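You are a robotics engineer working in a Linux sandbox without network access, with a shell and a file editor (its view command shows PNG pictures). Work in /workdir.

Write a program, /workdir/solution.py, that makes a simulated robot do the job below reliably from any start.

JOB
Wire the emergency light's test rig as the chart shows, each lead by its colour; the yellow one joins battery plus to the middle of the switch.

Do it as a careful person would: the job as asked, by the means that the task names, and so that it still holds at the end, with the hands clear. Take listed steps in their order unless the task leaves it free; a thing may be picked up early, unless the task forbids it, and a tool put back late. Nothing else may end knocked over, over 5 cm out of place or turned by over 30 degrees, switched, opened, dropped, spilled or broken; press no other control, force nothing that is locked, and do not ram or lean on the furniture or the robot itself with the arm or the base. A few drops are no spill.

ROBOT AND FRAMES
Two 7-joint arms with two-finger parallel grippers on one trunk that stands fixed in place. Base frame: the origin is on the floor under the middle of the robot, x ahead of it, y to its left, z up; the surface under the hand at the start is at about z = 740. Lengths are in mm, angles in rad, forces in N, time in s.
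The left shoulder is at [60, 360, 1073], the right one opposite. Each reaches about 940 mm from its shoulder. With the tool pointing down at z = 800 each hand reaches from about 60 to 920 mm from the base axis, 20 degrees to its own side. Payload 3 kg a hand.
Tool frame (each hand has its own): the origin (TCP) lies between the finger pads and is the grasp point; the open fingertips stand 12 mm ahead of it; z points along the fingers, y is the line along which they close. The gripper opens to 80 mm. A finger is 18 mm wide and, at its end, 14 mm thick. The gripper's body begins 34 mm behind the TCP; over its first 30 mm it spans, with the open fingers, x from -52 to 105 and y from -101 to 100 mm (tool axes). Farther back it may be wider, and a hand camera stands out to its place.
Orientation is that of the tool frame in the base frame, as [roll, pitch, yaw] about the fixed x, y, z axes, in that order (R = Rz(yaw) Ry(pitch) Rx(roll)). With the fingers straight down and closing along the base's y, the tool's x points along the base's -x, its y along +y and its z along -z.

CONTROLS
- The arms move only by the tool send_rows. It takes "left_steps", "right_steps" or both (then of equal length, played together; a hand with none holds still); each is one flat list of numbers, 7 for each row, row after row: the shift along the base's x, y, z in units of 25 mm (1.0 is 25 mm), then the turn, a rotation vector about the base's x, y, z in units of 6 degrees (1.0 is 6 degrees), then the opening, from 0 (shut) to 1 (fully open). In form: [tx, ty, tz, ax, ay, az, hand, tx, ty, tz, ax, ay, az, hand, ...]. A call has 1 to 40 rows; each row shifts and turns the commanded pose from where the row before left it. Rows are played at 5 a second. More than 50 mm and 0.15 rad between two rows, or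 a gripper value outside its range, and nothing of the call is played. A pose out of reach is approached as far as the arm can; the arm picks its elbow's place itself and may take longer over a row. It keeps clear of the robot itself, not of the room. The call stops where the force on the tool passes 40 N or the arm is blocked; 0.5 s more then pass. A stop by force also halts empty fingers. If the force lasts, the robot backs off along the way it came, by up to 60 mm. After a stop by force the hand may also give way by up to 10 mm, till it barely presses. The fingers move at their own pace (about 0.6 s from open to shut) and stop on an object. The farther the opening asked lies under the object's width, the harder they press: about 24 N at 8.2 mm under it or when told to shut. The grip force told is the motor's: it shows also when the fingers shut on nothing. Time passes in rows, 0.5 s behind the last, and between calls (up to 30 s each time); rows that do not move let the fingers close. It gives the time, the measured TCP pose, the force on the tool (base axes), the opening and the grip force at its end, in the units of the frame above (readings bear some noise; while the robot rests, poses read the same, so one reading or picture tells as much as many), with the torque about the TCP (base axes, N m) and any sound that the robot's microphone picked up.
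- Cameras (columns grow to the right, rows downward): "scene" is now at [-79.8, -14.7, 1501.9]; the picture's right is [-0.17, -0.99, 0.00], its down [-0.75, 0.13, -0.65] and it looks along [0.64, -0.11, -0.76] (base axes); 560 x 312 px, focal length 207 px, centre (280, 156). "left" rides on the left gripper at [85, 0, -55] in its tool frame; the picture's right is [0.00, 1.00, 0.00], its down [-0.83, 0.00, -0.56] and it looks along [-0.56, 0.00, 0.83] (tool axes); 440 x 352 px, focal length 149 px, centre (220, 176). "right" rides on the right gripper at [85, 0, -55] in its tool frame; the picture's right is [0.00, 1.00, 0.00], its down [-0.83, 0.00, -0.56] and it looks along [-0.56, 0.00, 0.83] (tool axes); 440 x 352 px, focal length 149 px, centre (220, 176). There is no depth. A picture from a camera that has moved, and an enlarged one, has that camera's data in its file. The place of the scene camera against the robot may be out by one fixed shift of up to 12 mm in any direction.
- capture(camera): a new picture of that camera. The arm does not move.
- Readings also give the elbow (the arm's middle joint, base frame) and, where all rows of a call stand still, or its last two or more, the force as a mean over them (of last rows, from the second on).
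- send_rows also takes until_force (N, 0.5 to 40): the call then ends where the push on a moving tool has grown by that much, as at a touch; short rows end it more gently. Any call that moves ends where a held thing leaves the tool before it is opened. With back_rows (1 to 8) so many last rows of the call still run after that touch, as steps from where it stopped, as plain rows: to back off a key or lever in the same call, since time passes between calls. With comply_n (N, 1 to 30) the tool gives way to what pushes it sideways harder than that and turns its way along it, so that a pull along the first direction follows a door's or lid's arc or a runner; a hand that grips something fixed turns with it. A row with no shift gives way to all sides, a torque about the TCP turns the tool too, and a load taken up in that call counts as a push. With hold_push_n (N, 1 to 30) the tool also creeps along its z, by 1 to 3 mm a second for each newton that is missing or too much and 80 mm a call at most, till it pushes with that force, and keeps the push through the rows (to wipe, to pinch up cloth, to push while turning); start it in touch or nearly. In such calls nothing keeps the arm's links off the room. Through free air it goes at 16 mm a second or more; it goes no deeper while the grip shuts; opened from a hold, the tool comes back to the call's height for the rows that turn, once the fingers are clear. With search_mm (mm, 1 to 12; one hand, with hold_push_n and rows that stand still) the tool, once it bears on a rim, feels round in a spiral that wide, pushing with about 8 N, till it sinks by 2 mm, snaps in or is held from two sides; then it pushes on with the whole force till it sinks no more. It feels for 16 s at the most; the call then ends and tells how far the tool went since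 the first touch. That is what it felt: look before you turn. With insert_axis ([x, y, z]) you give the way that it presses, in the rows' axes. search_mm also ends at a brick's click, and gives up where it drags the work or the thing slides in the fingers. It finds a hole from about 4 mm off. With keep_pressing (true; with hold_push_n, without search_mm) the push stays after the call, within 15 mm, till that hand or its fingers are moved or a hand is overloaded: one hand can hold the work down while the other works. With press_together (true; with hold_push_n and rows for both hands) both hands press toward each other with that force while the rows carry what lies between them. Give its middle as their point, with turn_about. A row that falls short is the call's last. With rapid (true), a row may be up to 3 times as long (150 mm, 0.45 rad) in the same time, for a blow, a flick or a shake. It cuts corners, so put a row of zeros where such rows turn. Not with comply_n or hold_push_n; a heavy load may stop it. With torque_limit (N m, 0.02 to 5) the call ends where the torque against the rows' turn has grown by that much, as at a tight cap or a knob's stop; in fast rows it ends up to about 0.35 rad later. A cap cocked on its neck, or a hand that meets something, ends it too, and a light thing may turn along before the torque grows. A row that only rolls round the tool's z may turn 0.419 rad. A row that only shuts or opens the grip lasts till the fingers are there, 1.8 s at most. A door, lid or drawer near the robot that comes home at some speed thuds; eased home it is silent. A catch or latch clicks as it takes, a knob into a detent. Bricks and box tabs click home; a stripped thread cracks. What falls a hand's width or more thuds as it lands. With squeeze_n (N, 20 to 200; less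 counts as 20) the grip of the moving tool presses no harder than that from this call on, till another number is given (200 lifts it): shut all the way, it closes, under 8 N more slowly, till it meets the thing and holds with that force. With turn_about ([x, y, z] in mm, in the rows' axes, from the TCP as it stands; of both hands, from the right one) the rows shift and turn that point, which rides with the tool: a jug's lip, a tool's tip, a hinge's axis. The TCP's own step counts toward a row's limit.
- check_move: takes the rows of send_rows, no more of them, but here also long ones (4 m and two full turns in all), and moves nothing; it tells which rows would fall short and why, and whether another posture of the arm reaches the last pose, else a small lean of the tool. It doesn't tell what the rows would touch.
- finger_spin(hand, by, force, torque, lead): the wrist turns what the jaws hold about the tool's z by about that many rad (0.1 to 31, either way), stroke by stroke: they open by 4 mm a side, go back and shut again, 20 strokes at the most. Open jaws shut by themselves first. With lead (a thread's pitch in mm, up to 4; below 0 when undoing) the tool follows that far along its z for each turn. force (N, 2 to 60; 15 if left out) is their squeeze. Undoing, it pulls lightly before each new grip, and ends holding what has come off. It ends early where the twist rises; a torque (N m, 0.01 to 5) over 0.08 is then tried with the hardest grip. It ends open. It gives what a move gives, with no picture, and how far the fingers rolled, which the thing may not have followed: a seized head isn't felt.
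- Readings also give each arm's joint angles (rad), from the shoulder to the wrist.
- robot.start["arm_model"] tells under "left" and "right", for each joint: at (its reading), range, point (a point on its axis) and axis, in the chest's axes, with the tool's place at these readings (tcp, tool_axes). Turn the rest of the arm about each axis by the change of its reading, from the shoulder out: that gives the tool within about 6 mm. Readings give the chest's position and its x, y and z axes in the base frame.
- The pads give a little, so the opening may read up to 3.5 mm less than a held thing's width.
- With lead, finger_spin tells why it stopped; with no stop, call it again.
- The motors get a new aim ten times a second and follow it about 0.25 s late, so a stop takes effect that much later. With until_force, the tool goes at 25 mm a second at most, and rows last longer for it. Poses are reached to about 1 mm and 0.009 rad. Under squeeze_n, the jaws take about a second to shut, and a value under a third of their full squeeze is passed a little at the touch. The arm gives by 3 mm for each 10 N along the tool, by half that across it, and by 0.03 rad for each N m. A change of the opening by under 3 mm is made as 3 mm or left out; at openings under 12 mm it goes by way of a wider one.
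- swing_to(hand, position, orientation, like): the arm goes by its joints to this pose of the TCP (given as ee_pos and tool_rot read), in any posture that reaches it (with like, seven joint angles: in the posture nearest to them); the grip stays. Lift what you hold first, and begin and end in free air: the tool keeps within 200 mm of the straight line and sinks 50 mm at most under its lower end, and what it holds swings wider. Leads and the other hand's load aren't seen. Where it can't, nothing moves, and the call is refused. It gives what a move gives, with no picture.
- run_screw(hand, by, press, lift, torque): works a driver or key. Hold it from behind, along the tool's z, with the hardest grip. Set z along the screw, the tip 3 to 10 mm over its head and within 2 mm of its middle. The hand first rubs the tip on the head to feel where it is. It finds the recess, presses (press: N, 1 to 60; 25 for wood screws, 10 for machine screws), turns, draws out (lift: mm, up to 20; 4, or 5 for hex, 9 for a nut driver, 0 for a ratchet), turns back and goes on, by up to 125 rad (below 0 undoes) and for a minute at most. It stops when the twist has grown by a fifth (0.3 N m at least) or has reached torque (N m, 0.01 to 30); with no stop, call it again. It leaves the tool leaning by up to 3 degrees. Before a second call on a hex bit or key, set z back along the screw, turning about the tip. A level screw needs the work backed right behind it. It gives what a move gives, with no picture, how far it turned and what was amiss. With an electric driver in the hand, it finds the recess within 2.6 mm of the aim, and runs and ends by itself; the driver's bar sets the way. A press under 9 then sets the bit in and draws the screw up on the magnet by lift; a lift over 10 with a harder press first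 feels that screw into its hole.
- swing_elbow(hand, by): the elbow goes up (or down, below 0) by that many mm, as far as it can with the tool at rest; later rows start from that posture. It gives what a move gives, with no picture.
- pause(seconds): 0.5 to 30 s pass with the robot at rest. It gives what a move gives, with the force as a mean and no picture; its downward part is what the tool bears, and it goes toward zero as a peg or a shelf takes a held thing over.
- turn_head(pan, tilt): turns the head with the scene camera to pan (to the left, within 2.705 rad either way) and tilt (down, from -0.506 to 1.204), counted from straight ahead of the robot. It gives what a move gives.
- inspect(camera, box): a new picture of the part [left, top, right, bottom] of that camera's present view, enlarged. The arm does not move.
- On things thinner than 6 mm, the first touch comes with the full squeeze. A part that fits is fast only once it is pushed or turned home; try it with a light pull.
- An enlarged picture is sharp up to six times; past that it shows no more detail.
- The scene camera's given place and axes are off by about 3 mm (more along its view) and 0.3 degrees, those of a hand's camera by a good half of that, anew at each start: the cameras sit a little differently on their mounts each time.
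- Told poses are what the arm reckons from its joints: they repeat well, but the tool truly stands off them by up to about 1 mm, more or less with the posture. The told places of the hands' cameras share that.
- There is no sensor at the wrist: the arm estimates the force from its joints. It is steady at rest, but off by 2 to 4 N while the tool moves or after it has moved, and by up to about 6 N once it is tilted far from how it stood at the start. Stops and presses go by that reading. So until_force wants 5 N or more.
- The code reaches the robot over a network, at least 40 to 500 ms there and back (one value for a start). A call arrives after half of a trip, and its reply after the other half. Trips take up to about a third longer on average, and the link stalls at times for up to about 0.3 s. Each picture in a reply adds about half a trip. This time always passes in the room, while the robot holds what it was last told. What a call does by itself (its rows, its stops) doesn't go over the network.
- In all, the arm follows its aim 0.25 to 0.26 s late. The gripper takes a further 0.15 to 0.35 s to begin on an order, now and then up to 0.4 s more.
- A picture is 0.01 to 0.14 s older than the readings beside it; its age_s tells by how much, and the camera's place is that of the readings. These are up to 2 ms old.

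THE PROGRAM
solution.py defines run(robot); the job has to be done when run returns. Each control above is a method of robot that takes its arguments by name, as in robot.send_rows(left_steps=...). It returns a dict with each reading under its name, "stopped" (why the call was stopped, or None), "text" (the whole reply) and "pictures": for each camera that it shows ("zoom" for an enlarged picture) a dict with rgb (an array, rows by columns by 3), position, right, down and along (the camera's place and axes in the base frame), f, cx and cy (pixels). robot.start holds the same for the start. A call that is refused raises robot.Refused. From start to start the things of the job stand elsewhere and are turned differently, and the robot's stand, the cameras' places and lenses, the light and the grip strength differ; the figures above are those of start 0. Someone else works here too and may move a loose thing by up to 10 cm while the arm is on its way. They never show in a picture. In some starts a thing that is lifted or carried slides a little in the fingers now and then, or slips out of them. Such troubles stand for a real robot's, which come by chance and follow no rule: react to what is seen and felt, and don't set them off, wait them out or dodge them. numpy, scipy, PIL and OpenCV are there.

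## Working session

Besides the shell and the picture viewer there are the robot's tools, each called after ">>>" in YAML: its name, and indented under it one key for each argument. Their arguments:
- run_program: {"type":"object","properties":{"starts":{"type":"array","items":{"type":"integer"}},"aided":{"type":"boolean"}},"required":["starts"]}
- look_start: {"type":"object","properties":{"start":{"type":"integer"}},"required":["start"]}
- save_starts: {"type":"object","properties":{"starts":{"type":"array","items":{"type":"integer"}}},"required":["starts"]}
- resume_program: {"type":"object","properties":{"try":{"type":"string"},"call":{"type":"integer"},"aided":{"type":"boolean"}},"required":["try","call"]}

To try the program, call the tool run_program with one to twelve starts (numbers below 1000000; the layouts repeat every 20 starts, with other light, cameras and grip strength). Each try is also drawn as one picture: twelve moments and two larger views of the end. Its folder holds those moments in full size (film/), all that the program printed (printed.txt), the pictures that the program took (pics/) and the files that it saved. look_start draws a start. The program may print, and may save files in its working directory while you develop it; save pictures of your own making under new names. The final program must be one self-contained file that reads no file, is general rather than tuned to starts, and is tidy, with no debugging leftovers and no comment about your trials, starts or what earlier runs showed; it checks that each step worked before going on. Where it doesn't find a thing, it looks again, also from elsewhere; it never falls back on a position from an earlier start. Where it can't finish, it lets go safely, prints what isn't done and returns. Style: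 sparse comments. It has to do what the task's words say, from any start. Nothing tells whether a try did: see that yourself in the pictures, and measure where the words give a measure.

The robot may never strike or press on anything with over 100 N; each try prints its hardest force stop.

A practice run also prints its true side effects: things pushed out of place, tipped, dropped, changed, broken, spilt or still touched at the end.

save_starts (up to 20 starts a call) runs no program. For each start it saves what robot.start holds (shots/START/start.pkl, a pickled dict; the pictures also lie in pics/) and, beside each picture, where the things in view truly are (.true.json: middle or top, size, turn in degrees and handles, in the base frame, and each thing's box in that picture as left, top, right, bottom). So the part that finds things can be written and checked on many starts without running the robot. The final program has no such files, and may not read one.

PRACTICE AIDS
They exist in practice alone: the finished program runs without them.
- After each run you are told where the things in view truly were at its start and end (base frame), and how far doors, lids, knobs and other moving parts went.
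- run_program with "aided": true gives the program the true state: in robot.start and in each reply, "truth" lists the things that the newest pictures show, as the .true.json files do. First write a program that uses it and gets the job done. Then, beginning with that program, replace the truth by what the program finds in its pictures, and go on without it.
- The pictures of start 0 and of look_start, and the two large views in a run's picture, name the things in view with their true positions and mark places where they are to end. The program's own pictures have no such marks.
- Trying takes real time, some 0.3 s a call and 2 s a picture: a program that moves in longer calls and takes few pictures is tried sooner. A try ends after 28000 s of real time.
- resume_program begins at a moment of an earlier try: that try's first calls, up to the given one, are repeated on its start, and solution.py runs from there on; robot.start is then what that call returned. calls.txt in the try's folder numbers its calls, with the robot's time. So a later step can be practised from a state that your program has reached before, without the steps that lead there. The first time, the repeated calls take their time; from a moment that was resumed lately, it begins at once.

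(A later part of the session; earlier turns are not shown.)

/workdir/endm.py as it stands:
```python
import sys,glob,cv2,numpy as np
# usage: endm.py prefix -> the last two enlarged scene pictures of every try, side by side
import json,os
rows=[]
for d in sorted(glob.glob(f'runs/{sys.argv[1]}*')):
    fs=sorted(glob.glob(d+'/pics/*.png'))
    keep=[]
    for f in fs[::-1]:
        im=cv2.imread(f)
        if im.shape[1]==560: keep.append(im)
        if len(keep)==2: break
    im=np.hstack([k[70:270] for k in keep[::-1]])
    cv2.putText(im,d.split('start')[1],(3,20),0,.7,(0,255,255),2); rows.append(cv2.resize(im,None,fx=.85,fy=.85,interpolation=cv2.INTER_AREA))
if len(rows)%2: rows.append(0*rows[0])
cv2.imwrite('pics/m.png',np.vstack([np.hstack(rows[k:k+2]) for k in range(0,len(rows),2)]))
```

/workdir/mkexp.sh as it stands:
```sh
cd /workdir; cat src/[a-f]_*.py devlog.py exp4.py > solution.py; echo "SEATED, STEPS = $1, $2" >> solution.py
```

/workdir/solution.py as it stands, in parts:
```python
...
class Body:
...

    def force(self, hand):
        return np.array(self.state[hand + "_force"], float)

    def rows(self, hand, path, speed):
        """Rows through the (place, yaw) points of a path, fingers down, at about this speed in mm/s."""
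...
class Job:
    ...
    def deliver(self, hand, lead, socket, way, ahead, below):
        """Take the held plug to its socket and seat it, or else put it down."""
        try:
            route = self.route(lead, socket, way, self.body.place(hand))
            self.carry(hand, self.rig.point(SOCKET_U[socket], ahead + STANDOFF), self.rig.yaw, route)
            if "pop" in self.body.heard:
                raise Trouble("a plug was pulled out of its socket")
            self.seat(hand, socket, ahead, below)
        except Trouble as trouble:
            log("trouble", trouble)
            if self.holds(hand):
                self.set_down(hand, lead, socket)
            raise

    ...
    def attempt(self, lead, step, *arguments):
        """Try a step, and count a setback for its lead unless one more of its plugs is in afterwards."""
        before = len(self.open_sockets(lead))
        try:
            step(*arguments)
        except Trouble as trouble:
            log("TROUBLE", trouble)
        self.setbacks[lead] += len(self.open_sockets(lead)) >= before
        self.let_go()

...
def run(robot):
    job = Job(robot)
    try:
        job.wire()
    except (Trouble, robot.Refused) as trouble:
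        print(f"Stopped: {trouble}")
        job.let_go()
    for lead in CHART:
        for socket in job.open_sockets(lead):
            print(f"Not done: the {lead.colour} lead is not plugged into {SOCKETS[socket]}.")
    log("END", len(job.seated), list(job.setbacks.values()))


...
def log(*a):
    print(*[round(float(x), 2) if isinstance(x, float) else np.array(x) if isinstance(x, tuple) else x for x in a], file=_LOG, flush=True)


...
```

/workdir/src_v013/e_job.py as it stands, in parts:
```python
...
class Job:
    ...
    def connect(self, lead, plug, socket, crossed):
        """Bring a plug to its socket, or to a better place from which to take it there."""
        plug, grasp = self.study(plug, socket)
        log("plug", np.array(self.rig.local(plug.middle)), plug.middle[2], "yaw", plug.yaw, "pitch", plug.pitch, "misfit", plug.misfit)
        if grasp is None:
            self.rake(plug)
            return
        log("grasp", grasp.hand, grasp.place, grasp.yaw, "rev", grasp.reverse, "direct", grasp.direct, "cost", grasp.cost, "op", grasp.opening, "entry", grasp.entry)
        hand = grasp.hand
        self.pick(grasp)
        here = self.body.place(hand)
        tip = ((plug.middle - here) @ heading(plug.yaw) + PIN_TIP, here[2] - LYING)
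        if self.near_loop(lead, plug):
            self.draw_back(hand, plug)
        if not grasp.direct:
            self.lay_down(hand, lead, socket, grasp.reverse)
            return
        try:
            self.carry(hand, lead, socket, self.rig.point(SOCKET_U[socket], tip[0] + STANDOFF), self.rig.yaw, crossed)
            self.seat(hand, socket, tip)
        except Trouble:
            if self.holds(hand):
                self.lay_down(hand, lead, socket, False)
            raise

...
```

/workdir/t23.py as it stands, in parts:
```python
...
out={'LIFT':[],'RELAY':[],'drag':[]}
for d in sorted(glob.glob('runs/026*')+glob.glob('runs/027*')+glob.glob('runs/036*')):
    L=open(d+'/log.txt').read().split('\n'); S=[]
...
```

>>> run_program:
  starts: [130,143,134,120,131,60,61,62,64,65,66,136]

```text
start 130: the program ran to its end; ended at 501 s after 262 calls; force stops 0; side effects: none; picture: runs/042_start130/film.png
truly, at the start (base frame, mm): white patch lead middle [367.0, 382.0, 742.0]; white plug middle [452.0, 450.0, 746.0], turned -64.0 degrees; white plug middle [473.0, 407.0, 746.0], turned -64.0 degrees; red patch lead middle [460.0, 320.0, 743.0]; red plug middle [533.0, 339.0, 746.0], turned -94.0 degrees; red plug middle [529.0, 291.0, 746.0], turned -94.0 degrees; black patch lead middle [460.0, 215.0, 743.0]; black plug middle [537.0, 235.0, 746.0], turned -93.0 degrees; black plug middle [534.0, 187.0, 746.0], turned -93.0 degrees; blue patch lead middle [468.0, 51.0, 743.0]; blue plug middle [524.0, 45.0, 746.0], turned -91.0 degrees; blue plug middle [523.0, -3.0, 746.0], turned -91.0 degrees; purple patch lead middle [372.0, 35.0, 743.0]; purple plug middle [446.0, 42.0, 746.0], turned -103.0 degrees; purple plug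 middle [435.0, -4.0, 746.0], turned -103.0 degrees; black patch lead middle [466.0, -96.0, 743.0]
truly, at the end (base frame, mm): white patch lead middle [479.0, 120.0, 759.0]; white plug middle [573.0, 214.0, 776.0], turned -90.0 degrees; white plug middle [573.0, 26.0, 776.0], turned -90.0 degrees; red patch lead middle [503.0, 301.0, 770.0]; red plug middle [573.0, 324.0, 776.0], turned -90.0 degrees; red plug middle [573.0, 278.0, 776.0], turned -90.0 degrees; black patch lead middle [502.0, 301.0, 766.0]; black plug middle [573.0, 356.0, 776.0], turned -90.0 degrees; black plug middle [573.0, 246.0, 776.0], turned -90.0 degrees; blue patch lead middle [517.0, 185.0, 767.0]; blue plug middle [573.0, 182.0, 776.0], turned -90.0 degrees; blue plug middle [573.0, 136.0, 777.0], turned -90.0 degrees; purple patch lead middle [505.0, 34.0, 765.0]; purple plug middle [573.0, 72.0, 776.0], turned -90.0 degrees; purple plug middle [573.0, -6.0, 776.0], turned -90.0 degrees; black patch lead middle [503.0, -61.0, 770.0]

start 143: the program ran to its end; ended at 481 s after 257 calls; force stops 0; side effects: none; picture: runs/042_start143/film.png
truly, at the start (base frame, mm): white patch lead middle [398.0, 454.0, 742.0]; white plug middle [501.0, 416.0, 746.0], turned -123.0 degrees; white plug middle [475.0, 376.0, 746.0], turned -123.0 degrees; red patch lead middle [302.0, 357.0, 743.0]; red plug middle [376.0, 370.0, 746.0], turned -99.0 degrees; red plug middle [369.0, 323.0, 746.0], turned -99.0 degrees; black patch lead middle [359.0, 295.0, 743.0]; black plug middle [441.0, 288.0, 746.0], turned -119.0 degrees; black plug middle [418.0, 246.0, 746.0], turned -119.0 degrees; blue patch lead middle [385.0, 130.0, 743.0]; blue plug middle [446.0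, 172.0, 746.0], turned -74.0 degrees; blue plug middle [460.0, 126.0, 746.0], turned -74.0 degrees; purple patch lead middle [400.0, 71.0, 743.0]; purple plug middle [475.0, 66.0, 746.0], turned -113.0 degrees; purple plug middle [456.0, 22.0, 746.0], turned -113.0 degrees; black patch lead middle [342.0, -100.0, 743.0]
truly, at the end (base frame, mm): white patch lead middle [443.0, 122.0, 769.0]; white plug middle [523.0, 26.0, 776.0], turned -90.0 degrees; white plug middle [523.0, 214.0, 776.0], turned 90.0 degrees; red patch lead middle [454.0, 302.0, 766.0]; red plug middle [523.0, 324.0, 776.0], turned -90.0 degrees; red plug middle [523.0, 278.0, 776.0], turned -90.0 degrees; black patch lead middle [454.0, 297.0, 763.0]; black plug middle [523.0, 356.0, 776.0], turned -90.0 degrees; black plug middle [523.0, 246.0, 776.0], turned -90.0 degrees; blue patch lead middle [453.0, 160.0, 770.0]; blue plug middle [523.0, 182.0, 776.0], turned -90.0 degrees; blue plug middle [523.0, 136.0, 776.0], turned -90.0 degrees; purple patch lead middle [454.0, 32.0, 769.0]; purple plug middle [523.0, 72.0, 776.0], turned -90.0 degrees; purple plug middle [523.0, -6.0, 776.0], turned -90.0 degrees; black patch lead middle [453.0, -61.0, 770.0]

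start 134: the program ran to its end; ended at 550 s after 282 calls; force stops 0; side effects: none; picture: runs/042_start134/film.png
truly, at the start (base frame, mm): white patch lead middle [529.0, 286.0, 742.0]; white plug middle [633.0, 315.0, 746.0], turned -77.0 degrees; white plug middle [636.0, 270.0, 746.0], turned -89.0 degrees; red patch lead middle [543.0, 211.0, 743.0]; red plug middle [616.0, 228.0, 746.0], turned -93.0 degrees; red plug middle [610.0, 181.0, 746.0], turned -96.0 degrees; black patch lead middle [557.0, 95.0, 743.0]; black plug middle [624.0, 138.0, 746.0], turned -75.0 degrees; black plug middle [637.0, 92.0, 746.0], turned -75.0 degrees; blue patch lead middle [447.0, -4.0, 743.0]; blue plug middle [520.0, 13.0, 746.0], turned -95.0 degrees; blue plug middle [515.0, -35.0, 746.0], turned -95.0 degrees; purple patch lead middle [549.0, -44.0, 743.0]; purple plug middle [605.0, 10.0, 746.0], turned -82.0 degrees; purple plug middle [611.0, -37.0, 746.0], turned -82.0 degrees; black patch lead middle [456.0, -239.0, 743.0]
truly, at the end (base frame, mm): white patch lead middle [579.0, -29.0, 760.0]; white plug middle [673.0, 64.0, 776.0], turned -89.0 degrees; white plug middle [673.0, -124.0, 776.0], turned -90.0 degrees; red patch lead middle [604.0, 154.0, 764.0]; red plug middle [673.0, 174.0, 776.0], turned -90.0 degrees; red plug middle [673.0, 128.0, 776.0], turned -90.0 degrees; black patch lead middle [603.0, 151.0, 764.0]; black plug middle [673.0, 206.0, 776.0], turned -90.0 degrees; black plug middle [673.0, 96.0, 776.0], turned -90.0 degrees; blue patch lead middle [604.0, 11.0, 763.0]; blue plug middle [673.0, 32.0, 776.0], turned -90.0 degrees; blue plug middle [673.0, -14.0, 776.0], turned -89.0 degrees; purple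 patch lead middle [609.0, -132.0, 766.0]; purple plug middle [673.0, -78.0, 776.0], turned -90.0 degrees; purple plug middle [673.0, -156.0, 776.0], turned -90.0 degrees; black patch lead middle [603.0, -213.0, 769.0]

start 120: the program ran to its end; ended at 480 s after 271 calls; force stops 0; side effects: none; picture: runs/042_start120/film.png
truly, at the start (base frame, mm): white patch lead middle [591.0, 301.0, 742.0]; white plug middle [699.0, 288.0, 746.0], turned -110.0 degrees; white plug middle [683.0, 242.0, 746.0], turned -110.0 degrees; red patch lead middle [514.0, 124.0, 743.0]; red plug middle [569.0, 175.0, 746.0], turned -65.0 degrees; red plug middle [589.0, 132.0, 746.0], turned -65.0 degrees; black patch lead middle [578.0, 101.0, 743.0]; black plug middle [659.0, 118.0, 746.0], turned -111.0 degrees; black plug middle [642.0, 73.0, 746.0], turned -111.0 degrees; blue patch lead middle [519.0, -36.0, 743.0]; blue plug middle [580.0, 6.0, 746.0], turned -74.0 degrees; blue plug middle [593.0, -40.0, 746.0], turned -74.0 degrees; purple patch lead middle [550.0, -127.0, 743.0]; purple plug middle [623.0, -111.0, 746.0], turned -96.0 degrees; purple plug middle [618.0, -159.0, 746.0], turned -96.0 degrees; black patch lead middle [531.0, -303.0, 743.0]
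truly, at the end (base frame, mm): white patch lead middle [629.0, -29.0, 758.0]; white plug middle [723.0, 64.0, 775.0], turned -91.0 degrees; white plug middle [723.0, -124.0, 776.0], turned -90.0 degrees; red patch lead middle [656.0, 156.0, 760.0]; red plug middle [723.0, 174.0, 776.0], turned -90.0 degrees; red plug middle [723.0, 128.0, 776.0], turned -90.0 degrees; black patch lead middle [657.0, 144.0, 760.0]; black plug middle [723.0, 206.0, 776.0], turned -90.0 degrees; black plug middle [723.0, 96.0, 776.0], turned -90.0 degrees; blue patch lead middle [653.0, 11.0, 770.0]; blue plug middle [723.0, 32.0, 776.0], turned -90.0 degrees; blue plug middle [723.0, -14.0, 776.0], turned -91.0 degrees; purple patch lead middle [655.0, -115.0, 765.0]; purple plug middle [723.0, -78.0, 776.0], turned -90.0 degrees; purple plug middle [723.0, -156.0, 776.0], turned -90.0 degrees; black patch lead middle [653.0, -209.0, 770.0]

start 131: the program ran to its end; ended at 454 s after 263 calls; force stops 0; side effects: none; picture: runs/042_start131/film.png
truly, at the start (base frame, mm): white patch lead middle [391.0, 298.0, 742.0]; white plug middle [497.0, 321.0, 746.0], turned -87.0 degrees; white plug middle [497.0, 273.0, 746.0], turned -94.0 degrees; red patch lead middle [406.0, 239.0, 743.0]; red plug middle [481.0, 232.0, 746.0], turned -111.0 degrees; red plug middle [462.0, 189.0, 746.0], turned -114.0 degrees; black patch lead middle [426.0, 142.0, 743.0]; black plug middle [505.0, 141.0, 746.0], turned -109.0 degrees; black plug middle [490.0, 95.0, 746.0], turned -109.0 degrees; blue patch lead middle [437.0, 38.0, 743.0]; blue plug middle [511.0, 47.0, 746.0], turned -102.0 degrees; blue plug middle [501.0, 0.0, 746.0], turned -102.0 degrees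; purple patch lead middle [472.0, -134.0, 743.0]; purple plug middle [528.0, -139.0, 746.0], turned -92.0 degrees; purple plug middle [527.0, -187.0, 746.0], turned -92.0 degrees; black patch lead middle [359.0, -134.0, 743.0]
truly, at the end (base frame, mm): white patch lead middle [501.0, 29.0, 770.0]; white plug middle [573.0, -74.0, 776.0], turned -90.0 degrees; white plug middle [573.0, 114.0, 776.0], turned 92.0 degrees; red patch lead middle [503.0, 200.0, 770.0]; red plug middle [573.0, 224.0, 776.0], turned -90.0 degrees; red plug middle [573.0, 178.0, 776.0], turned -90.0 degrees; black patch lead middle [502.0, 201.0, 768.0]; black plug middle [573.0, 256.0, 776.0], turned -90.0 degrees; black plug middle [573.0, 146.0, 776.0], turned -90.0 degrees; blue patch lead middle [503.0, 60.0, 770.0]; blue plug middle [573.0, 82.0, 776.0], turned -90.0 degrees; blue plug middle [573.0, 36.0, 776.0], turned -90.0 degrees; purple patch lead middle [511.0, -48.0, 770.0]; purple plug middle [573.0, -28.0, 776.0], turned -90.0 degrees; purple plug middle [573.0, -106.0, 776.0], turned -90.0 degrees; black patch lead middle [505.0, -162.0, 762.0]

start 60: the program ran to its end; ended at 469 s after 271 calls; force stops 0; side effects: none; picture: runs/042_start60/film.png
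truly, at the start (base frame, mm): white patch lead middle [591.0, 301.0, 742.0]; white plug middle [699.0, 288.0, 746.0], turned -110.0 degrees; white plug middle [683.0, 242.0, 746.0], turned -110.0 degrees; red patch lead middle [514.0, 124.0, 743.0]; red plug middle [569.0, 175.0, 746.0], turned -65.0 degrees; red plug middle [589.0, 132.0, 746.0], turned -65.0 degrees; black patch lead middle [578.0, 101.0, 743.0]; black plug middle [659.0, 118.0, 746.0], turned -111.0 degrees; black plug middle [642.0, 73.0, 746.0], turned -111.0 degrees; blue patch lead middle [519.0, -36.0, 743.0]; blue plug middle [580.0, 6.0, 746.0], turned -74.0 degrees; blue plug middle [593.0, -40.0, 746.0], turned -74.0 degrees; purple patch lead middle [550.0, -127.0, 743.0]; purple plug middle [623.0, -111.0, 746.0], turned -96.0 degrees; purple plug middle [618.0, -159.0, 746.0], turned -96.0 degrees; black patch lead middle [531.0, -303.0, 743.0]
truly, at the end (base frame, mm): white patch lead middle [629.0, -29.0, 759.0]; white plug middle [723.0, 64.0, 776.0], turned -90.0 degrees; white plug middle [723.0, -124.0, 776.0], turned -90.0 degrees; red patch lead middle [654.0, 153.0, 764.0]; red plug middle [723.0, 174.0, 776.0], turned -90.0 degrees; red plug middle [723.0, 128.0, 776.0], turned -90.0 degrees; black patch lead middle [655.0, 142.0, 763.0]; black plug middle [723.0, 206.0, 776.0], turned -90.0 degrees; black plug middle [723.0, 96.0, 776.0], turned -90.0 degrees; blue patch lead middle [653.0, 10.0, 770.0]; blue plug middle [723.0, 32.0, 776.0], turned -90.0 degrees; blue plug middle [723.0, -14.0, 776.0], turned -90.0 degrees; purple patch lead middle [655.0, -115.0, 765.0]; purple plug middle [723.0, -78.0, 776.0], turned -90.0 degrees; purple plug middle [723.0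, -156.0, 776.0], turned -90.0 degrees; black patch lead middle [653.0, -210.0, 771.0]

start 61: the program ran to its end; ended at 491 s after 252 calls; force stops 0; side effects: none; picture: runs/042_start61/film.png
truly, at the start (base frame, mm): white patch lead middle [476.0, 230.0, 742.0]; white plug middle [583.0, 246.0, 746.0], turned -94.0 degrees; white plug middle [580.0, 198.0, 746.0], turned -94.0 degrees; red patch lead middle [456.0, 112.0, 743.0]; red plug middle [528.0, 133.0, 746.0], turned -93.0 degrees; red plug middle [525.0, 85.0, 746.0], turned -93.0 degrees; black patch lead middle [504.0, 12.0, 743.0]; black plug middle [574.0, 49.0, 746.0], turned -79.0 degrees; black plug middle [583.0, 2.0, 746.0], turned -79.0 degrees; blue patch lead middle [502.0, -89.0, 743.0]; blue plug middle [575.0, -73.0, 746.0], turned -97.0 degrees; blue plug middle [569.0, -121.0, 746.0], turned -97.0 degrees; purple patch lead middle [511.0, -255.0, 743.0]; purple plug middle [562.0, -201.0, 746.0], turned -62.0 degrees; purple plug middle [585.0, -243.0, 746.0], turned -62.0 degrees; black patch lead middle [368.0, -250.0, 743.0]
truly, at the end (base frame, mm): white patch lead middle [529.0, -79.0, 759.0]; white plug middle [623.0, 14.0, 776.0], turned -90.0 degrees; white plug middle [623.0, -174.0, 776.0], turned -90.0 degrees; red patch lead middle [553.0, 100.0, 769.0]; red plug middle [623.0, 124.0, 776.0], turned -90.0 degrees; red plug middle [623.0, 78.0, 776.0], turned -90.0 degrees; black patch lead middle [554.0, 100.0, 761.0]; black plug middle [623.0, 156.0, 776.0], turned -90.0 degrees; black plug middle [623.0, 46.0, 776.0], turned -90.0 degrees; blue patch lead middle [553.0, -40.0, 771.0]; blue plug middle [623.0, -18.0, 776.0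], turned -90.0 degrees; blue plug middle [623.0, -64.0, 776.0], turned -91.0 degrees; purple patch lead middle [555.0, -166.0, 764.0]; purple plug middle [623.0, -128.0, 776.0], turned -90.0 degrees; purple plug middle [623.0, -206.0, 775.0], turned -88.0 degrees; black patch lead middle [553.0, -260.0, 770.0]

start 62: the program ran to its end; ended at 432 s after 252 calls; force stops 0; side effects: none; picture: runs/042_start62/film.png
truly, at the start (base frame, mm): white patch lead middle [442.0, 409.0, 742.0]; white plug middle [541.0, 454.0, 746.0], turned -78.0 degrees; white plug middle [551.0, 407.0, 746.0], turned -78.0 degrees; red patch lead middle [474.0, 305.0, 743.0]; red plug middle [546.0, 326.0, 746.0], turned -93.0 degrees; red plug middle [544.0, 278.0, 746.0], turned -93.0 degrees; black patch lead middle [398.0, 237.0, 743.0]; black plug middle [477.0, 234.0, 746.0], turned -110.0 degrees; black plug middle [461.0, 189.0, 746.0], turned -110.0 degrees; blue patch lead middle [499.0, 161.0, 743.0]; blue plug middle [562.0, 203.0, 746.0], turned -77.0 degrees; blue plug middle [572.0, 156.0, 746.0], turned -77.0 degrees; purple patch lead middle [482.0, 14.0, 743.0]; purple plug middle [554.0, 35.0, 746.0], turned -93.0 degrees; purple plug middle [551.0, -13.0, 746.0], turned -93.0 degrees; black patch lead middle [481.0, -63.0, 743.0]
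truly, at the end (base frame, mm): white patch lead middle [529.0, 121.0, 759.0]; white plug middle [623.0, 214.0, 776.0], turned -90.0 degrees; white plug middle [623.0, 26.0, 776.0], turned -90.0 degrees; red patch lead middle [553.0, 301.0, 770.0]; red plug middle [623.0, 324.0, 776.0], turned -90.0 degrees; red plug middle [623.0, 278.0, 776.0], turned -90.0 degrees; black patch lead middle [553.0, 302.0, 763.0]; black plug middle [623.0, 356.0, 776.0], turned -90.0 degrees; black plug middle [623.0, 246.0, 776.0], turned -90.0 degrees; blue patch lead middle [553.0, 156.0, 770.0]; blue plug middle [623.0, 182.0, 776.0], turned -90.0 degrees; blue plug middle [623.0, 136.0, 776.0], turned -90.0 degrees; purple patch lead middle [555.0, 34.0, 766.0]; purple plug middle [623.0, 72.0, 776.0], turned -90.0 degrees; purple plug middle [623.0, -6.0, 776.0], turned -90.0 degrees; black patch lead middle [553.0, -60.0, 770.0]

start 64: the program ran to its end; ended at 444 s after 265 calls; force stops 0; side effects: none; picture: runs/042_start64/film.png
truly, at the start (base frame, mm): white patch lead middle [509.0, 269.0, 742.0]; white plug middle [617.0, 252.0, 746.0], turned -112.0 degrees; white plug middle [599.0, 207.0, 746.0], turned -112.0 degrees; red patch lead middle [480.0, 142.0, 743.0]; red plug middle [554.0, 153.0, 746.0], turned -101.0 degrees; red plug middle [545.0, 105.0, 746.0], turned -101.0 degrees; black patch lead middle [451.0, 12.0, 743.0]; black plug middle [525.0, 41.0, 746.0], turned -87.0 degrees; black plug middle [528.0, -7.0, 746.0], turned -87.0 degrees; blue patch lead middle [560.0, -85.0, 743.0]; blue plug middle [601.0, -23.0, 746.0], turned -52.0 degrees; blue plug middle [631.0, -61.0, 746.0], turned -52.0 degrees; purple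 patch lead middle [496.0, -219.0, 743.0]; purple plug middle [547.0, -165.0, 746.0], turned -62.0 degrees; purple plug middle [569.0, -207.0, 746.0], turned -62.0 degrees; black patch lead middle [470.0, -309.0, 743.0]
truly, at the end (base frame, mm): white patch lead middle [579.0, -79.0, 760.0]; white plug middle [673.0, 14.0, 776.0], turned -89.0 degrees; white plug middle [673.0, -174.0, 776.0], turned -90.0 degrees; red patch lead middle [603.0, 100.0, 771.0]; red plug middle [673.0, 124.0, 777.0], turned -88.0 degrees; red plug middle [673.0, 78.0, 776.0], turned -90.0 degrees; black patch lead middle [602.0, 102.0, 767.0]; black plug middle [673.0, 156.0, 776.0], turned -90.0 degrees; black plug middle [673.0, 46.0, 776.0], turned -90.0 degrees; blue patch lead middle [603.0, -40.0, 770.0]; blue plug middle [673.0, -18.0, 776.0], turned -90.0 degrees; blue plug middle [673.0, -63.0, 776.0], turned -91.0 degrees; purple patch lead middle [605.0, -166.0, 766.0]; purple plug middle [673.0, -128.0, 776.0], turned -90.0 degrees; purple plug middle [673.0, -206.0, 776.0], turned -91.0 degrees; black patch lead middle [603.0, -260.0, 770.0]

start 65: the program ran to its end; ended at 434 s after 254 calls; force stops 0; side effects: none; picture: runs/042_start65/film.png
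truly, at the start (base frame, mm): white patch lead middle [348.0, 335.0, 742.0]; white plug middle [437.0, 398.0, 746.0], turned -67.0 degrees; white plug middle [456.0, 354.0, 746.0], turned -67.0 degrees; red patch lead middle [368.0, 278.0, 743.0]; red plug middle [436.0, 309.0, 746.0], turned -84.0 degrees; red plug middle [441.0, 261.0, 746.0], turned -84.0 degrees; black patch lead middle [409.0, 127.0, 743.0]; black plug middle [484.0, 155.0, 746.0], turned -87.0 degrees; black plug middle [487.0, 107.0, 746.0], turned -87.0 degrees; blue patch lead middle [310.0, 44.0, 743.0]; blue plug middle [369.0, 90.0, 746.0], turned -71.0 degrees; blue plug middle [385.0, 45.0, 746.0], turned -71.0 degrees; purple patch lead middle [411.0, -132.0, 743.0]; purple plug middle [477.0, -96.0, 746.0], turned -80.0 degrees; purple plug middle [485.0, -143.0, 746.0], turned -80.0 degrees; black patch lead middle [259.0, -104.0, 743.0]
truly, at the end (base frame, mm): white patch lead middle [429.0, 71.0, 759.0]; white plug middle [523.0, 164.0, 776.0], turned -90.0 degrees; white plug middle [523.0, -24.0, 776.0], turned -90.0 degrees; red patch lead middle [453.0, 250.0, 770.0]; red plug middle [523.0, 274.0, 776.0], turned -90.0 degrees; red plug middle [523.0, 228.0, 776.0], turned -90.0 degrees; black patch lead middle [452.0, 251.0, 767.0]; black plug middle [523.0, 306.0, 776.0], turned -90.0 degrees; black plug middle [523.0, 196.0, 776.0], turned -90.0 degrees; blue patch lead middle [453.0, 110.0, 770.0]; blue plug middle [523.0, 132.0, 776.0], turned -90.0 degrees; blue plug middle [523.0, 86.0, 776.0], turned -90.0 degrees; purple patch lead middle [455.0, -17.0, 765.0]; purple plug middle [523.0, 22.0, 776.0], turned -90.0 degrees; purple plug middle [523.0, -56.0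, 776.0], turned -90.0 degrees; black patch lead middle [453.0, -112.0, 770.0]

start 66: the program ran to its end; ended at 578 s after 328 calls; force stops 0; side effects: none; picture: runs/042_start66/film.png
truly, at the start (base frame, mm): white patch lead middle [340.0, 400.0, 742.0]; white plug middle [447.0, 421.0, 746.0], turned -92.0 degrees; white plug middle [445.0, 373.0, 746.0], turned -92.0 degrees; red patch lead middle [419.0, 246.0, 743.0]; red plug middle [471.0, 300.0, 746.0], turned -63.0 degrees; red plug middle [493.0, 258.0, 746.0], turned -63.0 degrees; black patch lead middle [428.0, 188.0, 743.0]; black plug middle [503.0, 214.0, 746.0], turned -88.0 degrees; black plug middle [505.0, 166.0, 746.0], turned -88.0 degrees; blue patch lead middle [369.0, 69.0, 743.0]; blue plug middle [442.0, 84.0, 746.0], turned -97.0 degrees; blue plug middle [436.0, 36.0, 746.0], turned -97.0 degrees; purple patch lead middle [466.0, -34.0, 743.0]; purple plug middle [514.0, 23.0, 746.0], turned -59.0 degrees; purple plug middle [539.0, -18.0, 746.0], turned -59.0 degrees; black patch lead middle [451.0, -101.0, 743.0]
truly, at the end (base frame, mm): white patch lead middle [479.0, 71.0, 758.0]; white plug middle [573.0, 164.0, 776.0], turned -90.0 degrees; white plug middle [573.0, -24.0, 776.0], turned -90.0 degrees; red patch lead middle [504.0, 252.0, 765.0]; red plug middle [573.0, 274.0, 776.0], turned -90.0 degrees; red plug middle [573.0, 228.0, 776.0], turned -90.0 degrees; black patch lead middle [502.0, 250.0, 768.0]; black plug middle [573.0, 306.0, 776.0], turned -90.0 degrees; black plug middle [573.0, 196.0, 776.0], turned -90.0 degrees; blue patch lead middle [503.0, 112.0, 768.0]; blue plug middle [573.0, 132.0, 776.0], turned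 -90.0 degrees; blue plug middle [573.0, 86.0, 776.0], turned -90.0 degrees; purple patch lead middle [505.0, -18.0, 765.0]; purple plug middle [573.0, 22.0, 776.0], turned -90.0 degrees; purple plug middle [573.0, -56.0, 776.0], turned -90.0 degrees; black patch lead middle [503.0, -110.0, 771.0]

start 136: the program ran to its end; ended at 418 s after 245 calls; force stops 0; side effects: none; picture: runs/042_start136/film.png
truly, at the start (base frame, mm): white patch lead middle [402.0, 398.0, 742.0]; white plug middle [484.0, 470.0, 746.0], turned -61.0 degrees; white plug middle [507.0, 428.0, 746.0], turned -61.0 degrees; red patch lead middle [531.0, 391.0, 743.0]; red plug middle [586.0, 442.0, 746.0], turned -65.0 degrees; red plug middle [606.0, 399.0, 746.0], turned -65.0 degrees; black patch lead middle [478.0, 336.0, 743.0]; black plug middle [558.0, 330.0, 746.0], turned -112.0 degrees; black plug middle [540.0, 285.0, 746.0], turned -112.0 degrees; blue patch lead middle [500.0, 157.0, 743.0]; blue plug middle [575.0, 150.0, 746.0], turned -114.0 degrees; blue plug middle [555.0, 106.0, 746.0], turned -113.0 degrees; purple patch lead middle [419.0, 23.0, 743.0]; purple plug middle [480.0, 66.0, 746.0], turned -74.0 degrees; purple plug middle [494.0, 20.0, 746.0], turned -74.0 degrees; black patch lead middle [511.0, -95.0, 743.0]
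truly, at the end (base frame, mm): white patch lead middle [529.0, 120.0, 758.0]; white plug middle [623.0, 214.0, 775.0], turned -90.0 degrees; white plug middle [623.0, 26.0, 776.0], turned -90.0 degrees; red patch lead middle [554.0, 301.0, 766.0]; red plug middle [623.0, 324.0, 776.0], turned -90.0 degrees; red plug middle [623.0, 278.0, 776.0], turned -90.0 degrees; black patch lead middle [552.0, 299.0, 763.0]; black plug middle [623.0, 355.0, 775.0], turned -89.0 degrees; black plug middle [623.0, 246.0, 776.0], turned -90.0 degrees; blue patch lead middle [553.0, 159.0, 771.0]; blue plug middle [623.0, 182.0, 776.0], turned -90.0 degrees; blue plug middle [623.0, 136.0, 777.0], turned -91.0 degrees; purple patch lead middle [555.0, 32.0, 766.0]; purple plug middle [623.0, 72.0, 775.0], turned -90.0 degrees; purple plug middle [623.0, -6.0, 776.0], turned -90.0 degrees; black patch lead middle [553.0, -60.0, 771.0]
```

```bash
cd /workdir && cp -r src src_v042 && python rep.py 042; python endm.py 042; sed -i "s/glob.glob('runs\/026\*')+glob.glob('runs\/027\*')+glob.glob('runs\/036\*')/glob.glob('runs\/042*')/" t23.py; python t23.py
```

```text
042_start120 END 14 [0, 0, 0, 0, 0, 1, 0] re1^ bl0 bl3 re2 bl5 bl6 pu8 pu10 bl11 bl12 wh9 ye7 ye13 wh9 wh4
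     334.2 white 9 | set down [-210.  175.] 8.1 [-4.1  1.5 16.4]
042_start130 END 14 [0, 0, 0, 0, 0, 0, 0] re2 re1 bl0 bl3 bl11 bl12 bl5^ bl6 pu8 pu10 wh9 wh4 ye7 ye13
042_start131 END 14 [0, 0, 0, 0, 0, 0, 0] re2 re1 bl0 bl3 bl5 bl6 bl12^ pu8 pu10 bl11 wh9 wh4 ye7 ye13
042_start134 END 14 [0, 0, 0, 0, 0, 1, 0] re1^ bl0 bl3 re2 bl5^ pu10 bl6 pu8 bl12 bl11 wh9 ye7 ye13 wh9 wh4
     292.3 purple 8 | plug [ 52.89 156.78] 749.16 yaw 1.5 pitch -0.04 misfit 0.02
     387.3 white 9 | set down [-250.  165.] 6.7 [-2.1  1.8 10.9]
     414.1 yellow 7 | plug [304.64  66.32] 749.4 yaw 0.3 pitch -0.02 misfit 0.02
042_start136 END 14 [0, 0, 0, 0, 0, 0, 0] bl3 bl0 re2 re1 bl5 bl6 pu10 pu8 bl11 bl12 wh9 wh4 ye7 ye13
042_start143 END 14 [0, 0, 0, 0, 0, 0, 0] bl0 re1^ bl3 re2 bl5 bl6 pu10 pu8 bl11 bl12 wh9 wh4 ye7 ye13
     42.8 red 1 | grasp left [372.71 372.11 754.2 ] -0.23 cost 57.28 op 24.0 entry -36
042_start60 END 14 [0, 0, 0, 0, 0, 1, 0] re1^ bl0 bl3 re2 bl5 bl6 pu8 pu10 bl11 bl12 wh9 ye7 ye13 wh9 wh4
     325.9 white 9 | set down [-200.  175.] 7.8 [-5.2  2.3 14.7]
042_start61 END 14 [0, 0, 0, 0, 0, 0, 0] re2 bl3^ re1 bl0 bl5 bl6 pu8 pu10 bl11 bl12 ye7 ye13 wh9 wh4
042_start62 END 14 [0, 0, 0, 0, 0, 0, 0] pu8 pu10 bl11 bl12 re2 re1 bl0^ bl3 bl6 bl5 wh9 wh4 ye7 ye13
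042_start64 END 14 [0, 0, 0, 0, 0, 1, 0] re2 re1 bl0 bl3 bl5 bl6 pu8 pu10 bl11 bl12 wh9 ye7 ye13 wh9 wh4
     301.6 white 9 | set down [-270.  165.] 7.3 [-3.8  1.5 16.7]
042_start65 END 14 [0, 0, 0, 0, 0, 0, 0] re2 re1 bl0 bl3 bl5 bl6 pu8 pu10 bl12 bl11 wh9 wh4 ye7 ye13
042_start66 END 14 [1, 0, 1, 0, 0, 0, 1] bl0 re2^ pu10 pu8 bl11 bl12 bl5 bl6 bl6 re1 re2 bl3 wh9 wh4 ye7 ye13 ye13
     45.6 red 2 | push [-158.24   21.57] -4.0 28.28 7.8 10.7 [-25.3   0.5   1.9]
     45.6 red 2 | set down [-140.   85.] 7.8 [-2.5  3.2 18.4]
     45.6 red 2 | TROUBLE the plug did not go into relay 86
     255.9 blue 6 | push [-15.85  23.06] -2.3 27.47 8.3 10.7 [-1.7 -0.3 -1.6]
     255.9 blue 6 | set down [-10.  85.] 8.1 [-2.4  2.5 17.4]
     255.9 blue 6 | TROUBLE the plug did not go into switch II
     296.8 blue 6 | felt [-15.74  19.87] -0.2 28.56 8.2 10.7 [-2.9 -1.6 -0.3]
     358.1 red 2 | felt [-158.03   18.27] 0.2 27.96 8.4 10.7 [-1.7 -1.   0.4]
     516.8 yellow 13 | push [235.75  24.97] -3.4 27.4 7.5 10.7 [-1.9  1.1  1.2]
     516.8 yellow 13 | set down [250.  85.] 7.8 [ 2.9 -1.5 16.3]
     516.8 yellow 13 | TROUBLE the plug did not go into battery +
     551.5 yellow 13 | felt [235.77  17.17] -0.3 28.3 9.0 10.7 [-0.7 -1.3  1.1]
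LIFT 9
   042:130 5 137 64 0.0 -> 80 143 1.2
   042:143 1 -48 160 0.2 -> 84 184 1.9
   042:134 1 -54 70 0.1 -> 83 188 1.9
   042:134 5 18 169 0.1 -> 83 189 1.9
   042:131 12 12 165 -0.2 -> 96 193 2.0
   042:62 0 124 163 0.3 -> 87 195 1.9
   042:61 3 -44 56 0.2 -> 97 197 1.9
   042:60 1 -1 171 -0.4 -> 39 206 2.5
   042:120 1 -1 169 -0.4 -> 64 209 2.3
RELAY 0
drag 51
   042:64 5 5 88 -0.6 -> 44 40 0.1
   042:130 11 31 52 -0.0 -> 75 47 0.4
   042:134 0 68 63 -0.3 -> 104 50 0.6
   042:136 11 15 66 -0.2 -> 58 50 0.3
   042:61 8 73 76 -0.5 -> 99 52 0.7
   042:130 2 12 60 -0.1 -> 59 53 0.4
   042:143 10 28 83 -0.4 -> 66 59 0.5
   042:143 5 9 93 -0.3 -> 62 61 0.5
   042:61 5 55 64 0.1 -> 96 66 0.7
   042:62 2 -1 95 -0.0 -> 65 66 0.6
   042:66 11 10 64 0.3 -> 65 70 0.6
   042:62 6 20 66 0.2 -> 69 72 0.6
   042:136 3 39 99 -0.4 -> 76 73 0.6
   042:66 10 38 50 0.5 -> 81 73 0.7
```

View /workdir/pics/m.png

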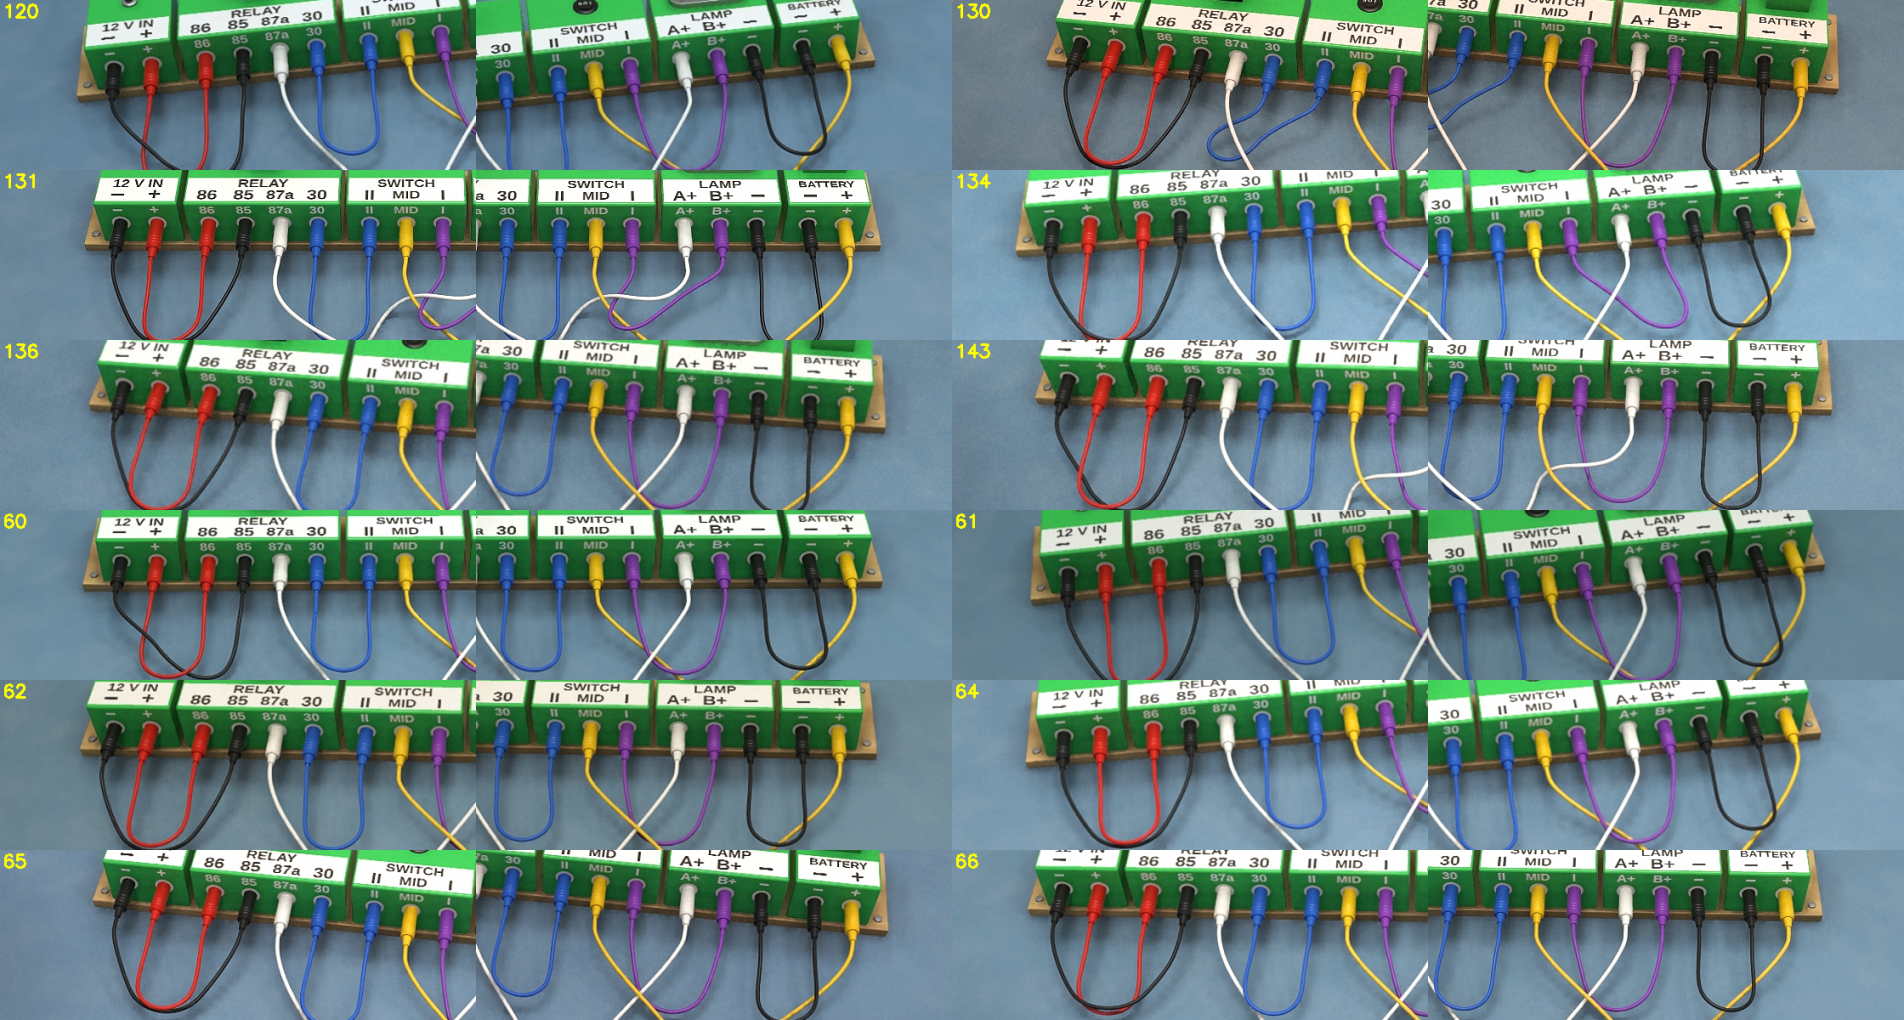

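```bash
cd /workdir && ls pics | head -80; ls runs/042_start130 | head -20; ls runs/042_start130/pics | head; cat endm.py
```

```text
a.png
all_scene.png
b.png
c.png
m.png
m2.png
m3.png
calls.txt
film
film.png
log.txt
pics
printed.txt
s001.jpg
s002.jpg
s003.jpg
s004.jpg
s005.jpg
s006.jpg
s007.jpg
s008.jpg
s009.jpg
s010.jpg
s011.jpg
s012.jpg
s013.jpg
s014.jpg
000_left.json
000_left.png
000_right.json
000_right.png
000_scene.json
000_scene.png
002_scene.json
002_scene.png
003_zoom.json
003_zoom.png
import sys,glob,cv2,numpy as np
# usage: endm.py prefix -> the last two enlarged scene pictures of every try, side by side
import json,os
rows=[]
for d in sorted(glob.glob(f'runs/{sys.argv[1]}*')):
    fs=sorted(glob.glob(d+'/pics/*.png'))
    keep=[]
    for f in fs[::-1]:
        im=cv2.imread(f)
        if im.shape[1]==560: keep.append(im)
        if len(keep)==2: break
    im=np.hstack([k[70:270] for k in keep[::-1]])
    cv2.putText(im,d.split('start')[1],(3,20),0,.7,(0,255,255),2); rows.append(cv2.resize(im,None,fx=.85,fy=.85,interpolation=cv2.INTER_AREA))
if len(rows)%2: rows.append(0*rows[0])
cv2.imwrite('pics/m.png',np.vstack([np.hstack(rows[k:k+2]) for k in range(0,len(rows),2)]))
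```

View /workdir/runs/042_start130/film.png

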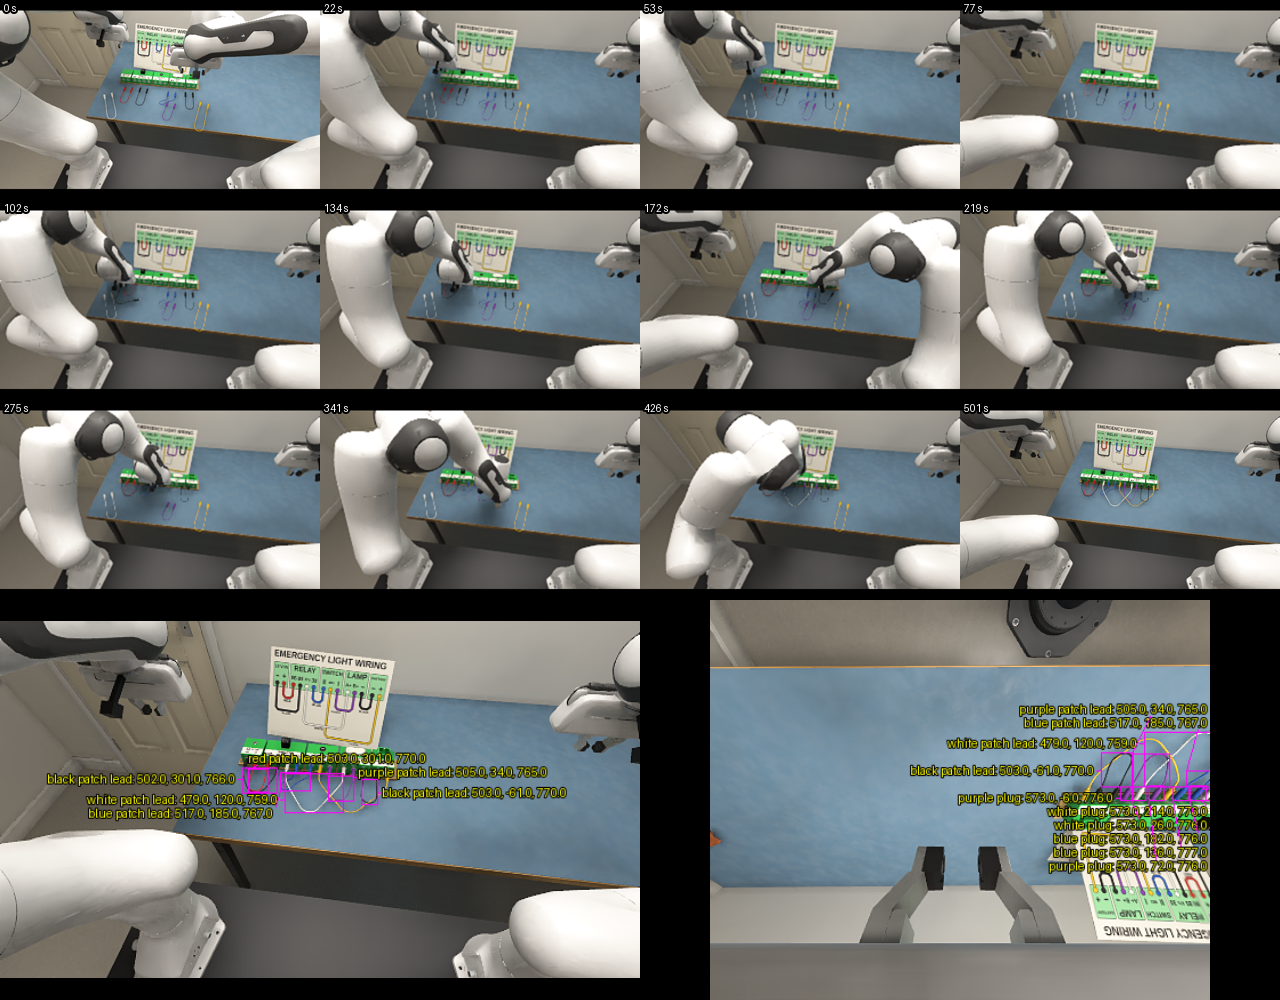

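```bash
cd /workdir && cat > strip.py <<'E'
import glob, re, ast
s = "".join(open(f).read() for f in sorted(glob.glob("src/[a-f]_*.py")))
def sub(old, new):
    global s
    assert s.count(old) == 1, (s.count(old), old)
    s = s.replace(old, new)
sub('''        except Trouble as trouble:
            log("trouble", trouble)
''', '''        except Trouble:
''')
sub('''            log("TROUBLE", trouble)
''', '''            print(f"Setback with the {lead.colour} lead: {trouble}.")
''')
s = "".join(l for l in s.splitlines(True) if not re.match(r"\s*(log|log_reply|show|keep)\(", l))
sub('''    def force(self, hand):
        return np.array(self.state[hand + "_force"], float)

''', '')
sub('''    except (Trouble, robot.Refused) as trouble:
        print(f"Stopped: {trouble}")
''', '''    except Exception as trouble:
        print(f"Stopped: {trouble}.")
''')
s = s.rstrip() + "\n"
open("solution.py", "w").write(s)
tree = ast.parse(s)
defined = set()
for n in ast.walk(tree):
    if isinstance(n, (ast.FunctionDef, ast.ClassDef)): defined.add(n.name)
    if isinstance(n, ast.Name) and isinstance(n.ctx, ast.Store): defined.add(n.id)
    if isinstance(n, ast.Attribute) and isinstance(n.ctx, ast.Store): defined.add(n.attr)
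    if isinstance(n, ast.alias): defined.add(n.asname or n.name)
    if isinstance(n, ast.arg): defined.add(n.arg)
used = {n.id for n in ast.walk(tree) if isinstance(n, ast.Name) and isinstance(n.ctx, ast.Load)} | {n.attr for n in ast.walk(tree) if isinstance(n, ast.Attribute) and isinstance(n.ctx, ast.Load)}
import builtins
print("unused:", sorted(defined - used))
print("undefined:", sorted({n.id for n in ast.walk(tree) if isinstance(n, ast.Name)} - defined - set(dir(builtins))))
for f in ast.walk(tree):
    if isinstance(f, ast.FunctionDef):
        st = {n.id for n in ast.walk(f) if isinstance(n, ast.Name) and isinstance(n.ctx, ast.Store)} | {a.arg for a in f.args.args}
        ld = {n.id for n in ast.walk(f) if isinstance(n, ast.Name) and isinstance(n.ctx, ast.Load)}
        if st - ld - {"_", "self"}: print(f.name, st - ld)
print(len(s.splitlines()), "lines, longest", max(map(len, s.splitlines())))
E
python strip.py; grep -n "#" solution.py; grep -n -B3 -A2 "^GRASP_Z\|^TINTS\|^LANE\|^PARK\|^class Rig" solution.py | head -70; grep -n "open(\|truth\|import" solution.py; awk 'length>130{print FNR": "length}' solution.py
```

```text
unused: ['_', '__init__', 'run']
undefined: ['trouble']
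1206 lines, longest 135
19:# The rig: sockets from left to right, measured from the middle of its face.
343:# Log colour of each lead against the bench: brightness, red over blue, green over both.
405:        # Close up, contact shadows are dark enough to pass for black.
533:# The underside of the gripper and its camera: ahead of the TCP, and to its left.
781:# The way down with a hanging lead: how far beyond the socket, in front of the face and above the carrying height.
831:    # Looking
1000:    # Handling
1019:            # A plug that lies against the board cannot turn straight in the fingers.
1073:        # A plug that sits far aslant in the fingers forces the hand down, and has to be taken anew.
1093:            # On the other side of its seated end, the cable would curl over the plug.
1193:            # The long leads lie over the short ones, so they come last.
245-
246-
247-@dataclass
248:class Rig:
249-    """The middle of the row of sockets, and the yaw in which plugs go in."""
250-    middle: np.ndarray
--
341-
342-
343-# Log colour of each lead against the bench: brightness, red over blue, green over both.
344:TINTS = {
345-    "white": (0.66, 0.45, -0.02), "red": (-0.36, 1.36, -0.46), "black": (-0.74, 0.24, -0.01),
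346-    "blue": (-0.62, -0.61, -0.05), "purple": (-0.38, 0.08, -0.64), "yellow": (-0.04, 1.5, 0.42),
--
526-    return courses
527-
528-
529:GRASP_Z, HIGH_GRASP_Z = TABLE + 14.2, TABLE + 16.2
530-CARRY_Z, HOVER_Z, VIEW_Z = TABLE + 66, TABLE + 92, TABLE + 125
531-NEAREST, FARTHEST = 275.0, 775.0
--
659-    return best
660-
661-
662:LANE, FAR_LANE = 165.0, 220.0
663-
664-
--
776-    return min(options(tuple(stages)), key=lambda option: option[0] + 30 * setbacks[option[1].before.lead])[1]
777-
778-
779:PARK = {hand: np.array([400.0, 450.0 * SIDE[hand], 1100.0]) for hand in HANDS}
780-STANDOFF = 24.0
781-# The way down with a hanging lead: how far beyond the socket, in front of the face and above the carrying height.
2:import itertools
3:from dataclasses import dataclass, replace
4:from functools import cache
6:import cv2
7:import numpy as np
8:from scipy import ndimage
9:from scipy.optimize import least_squares
10:from scipy.sparse import csr_matrix
11:from scipy.sparse.csgraph import dijkstra
12:from scipy.spatial.transform import Rotation
1038: 135
```

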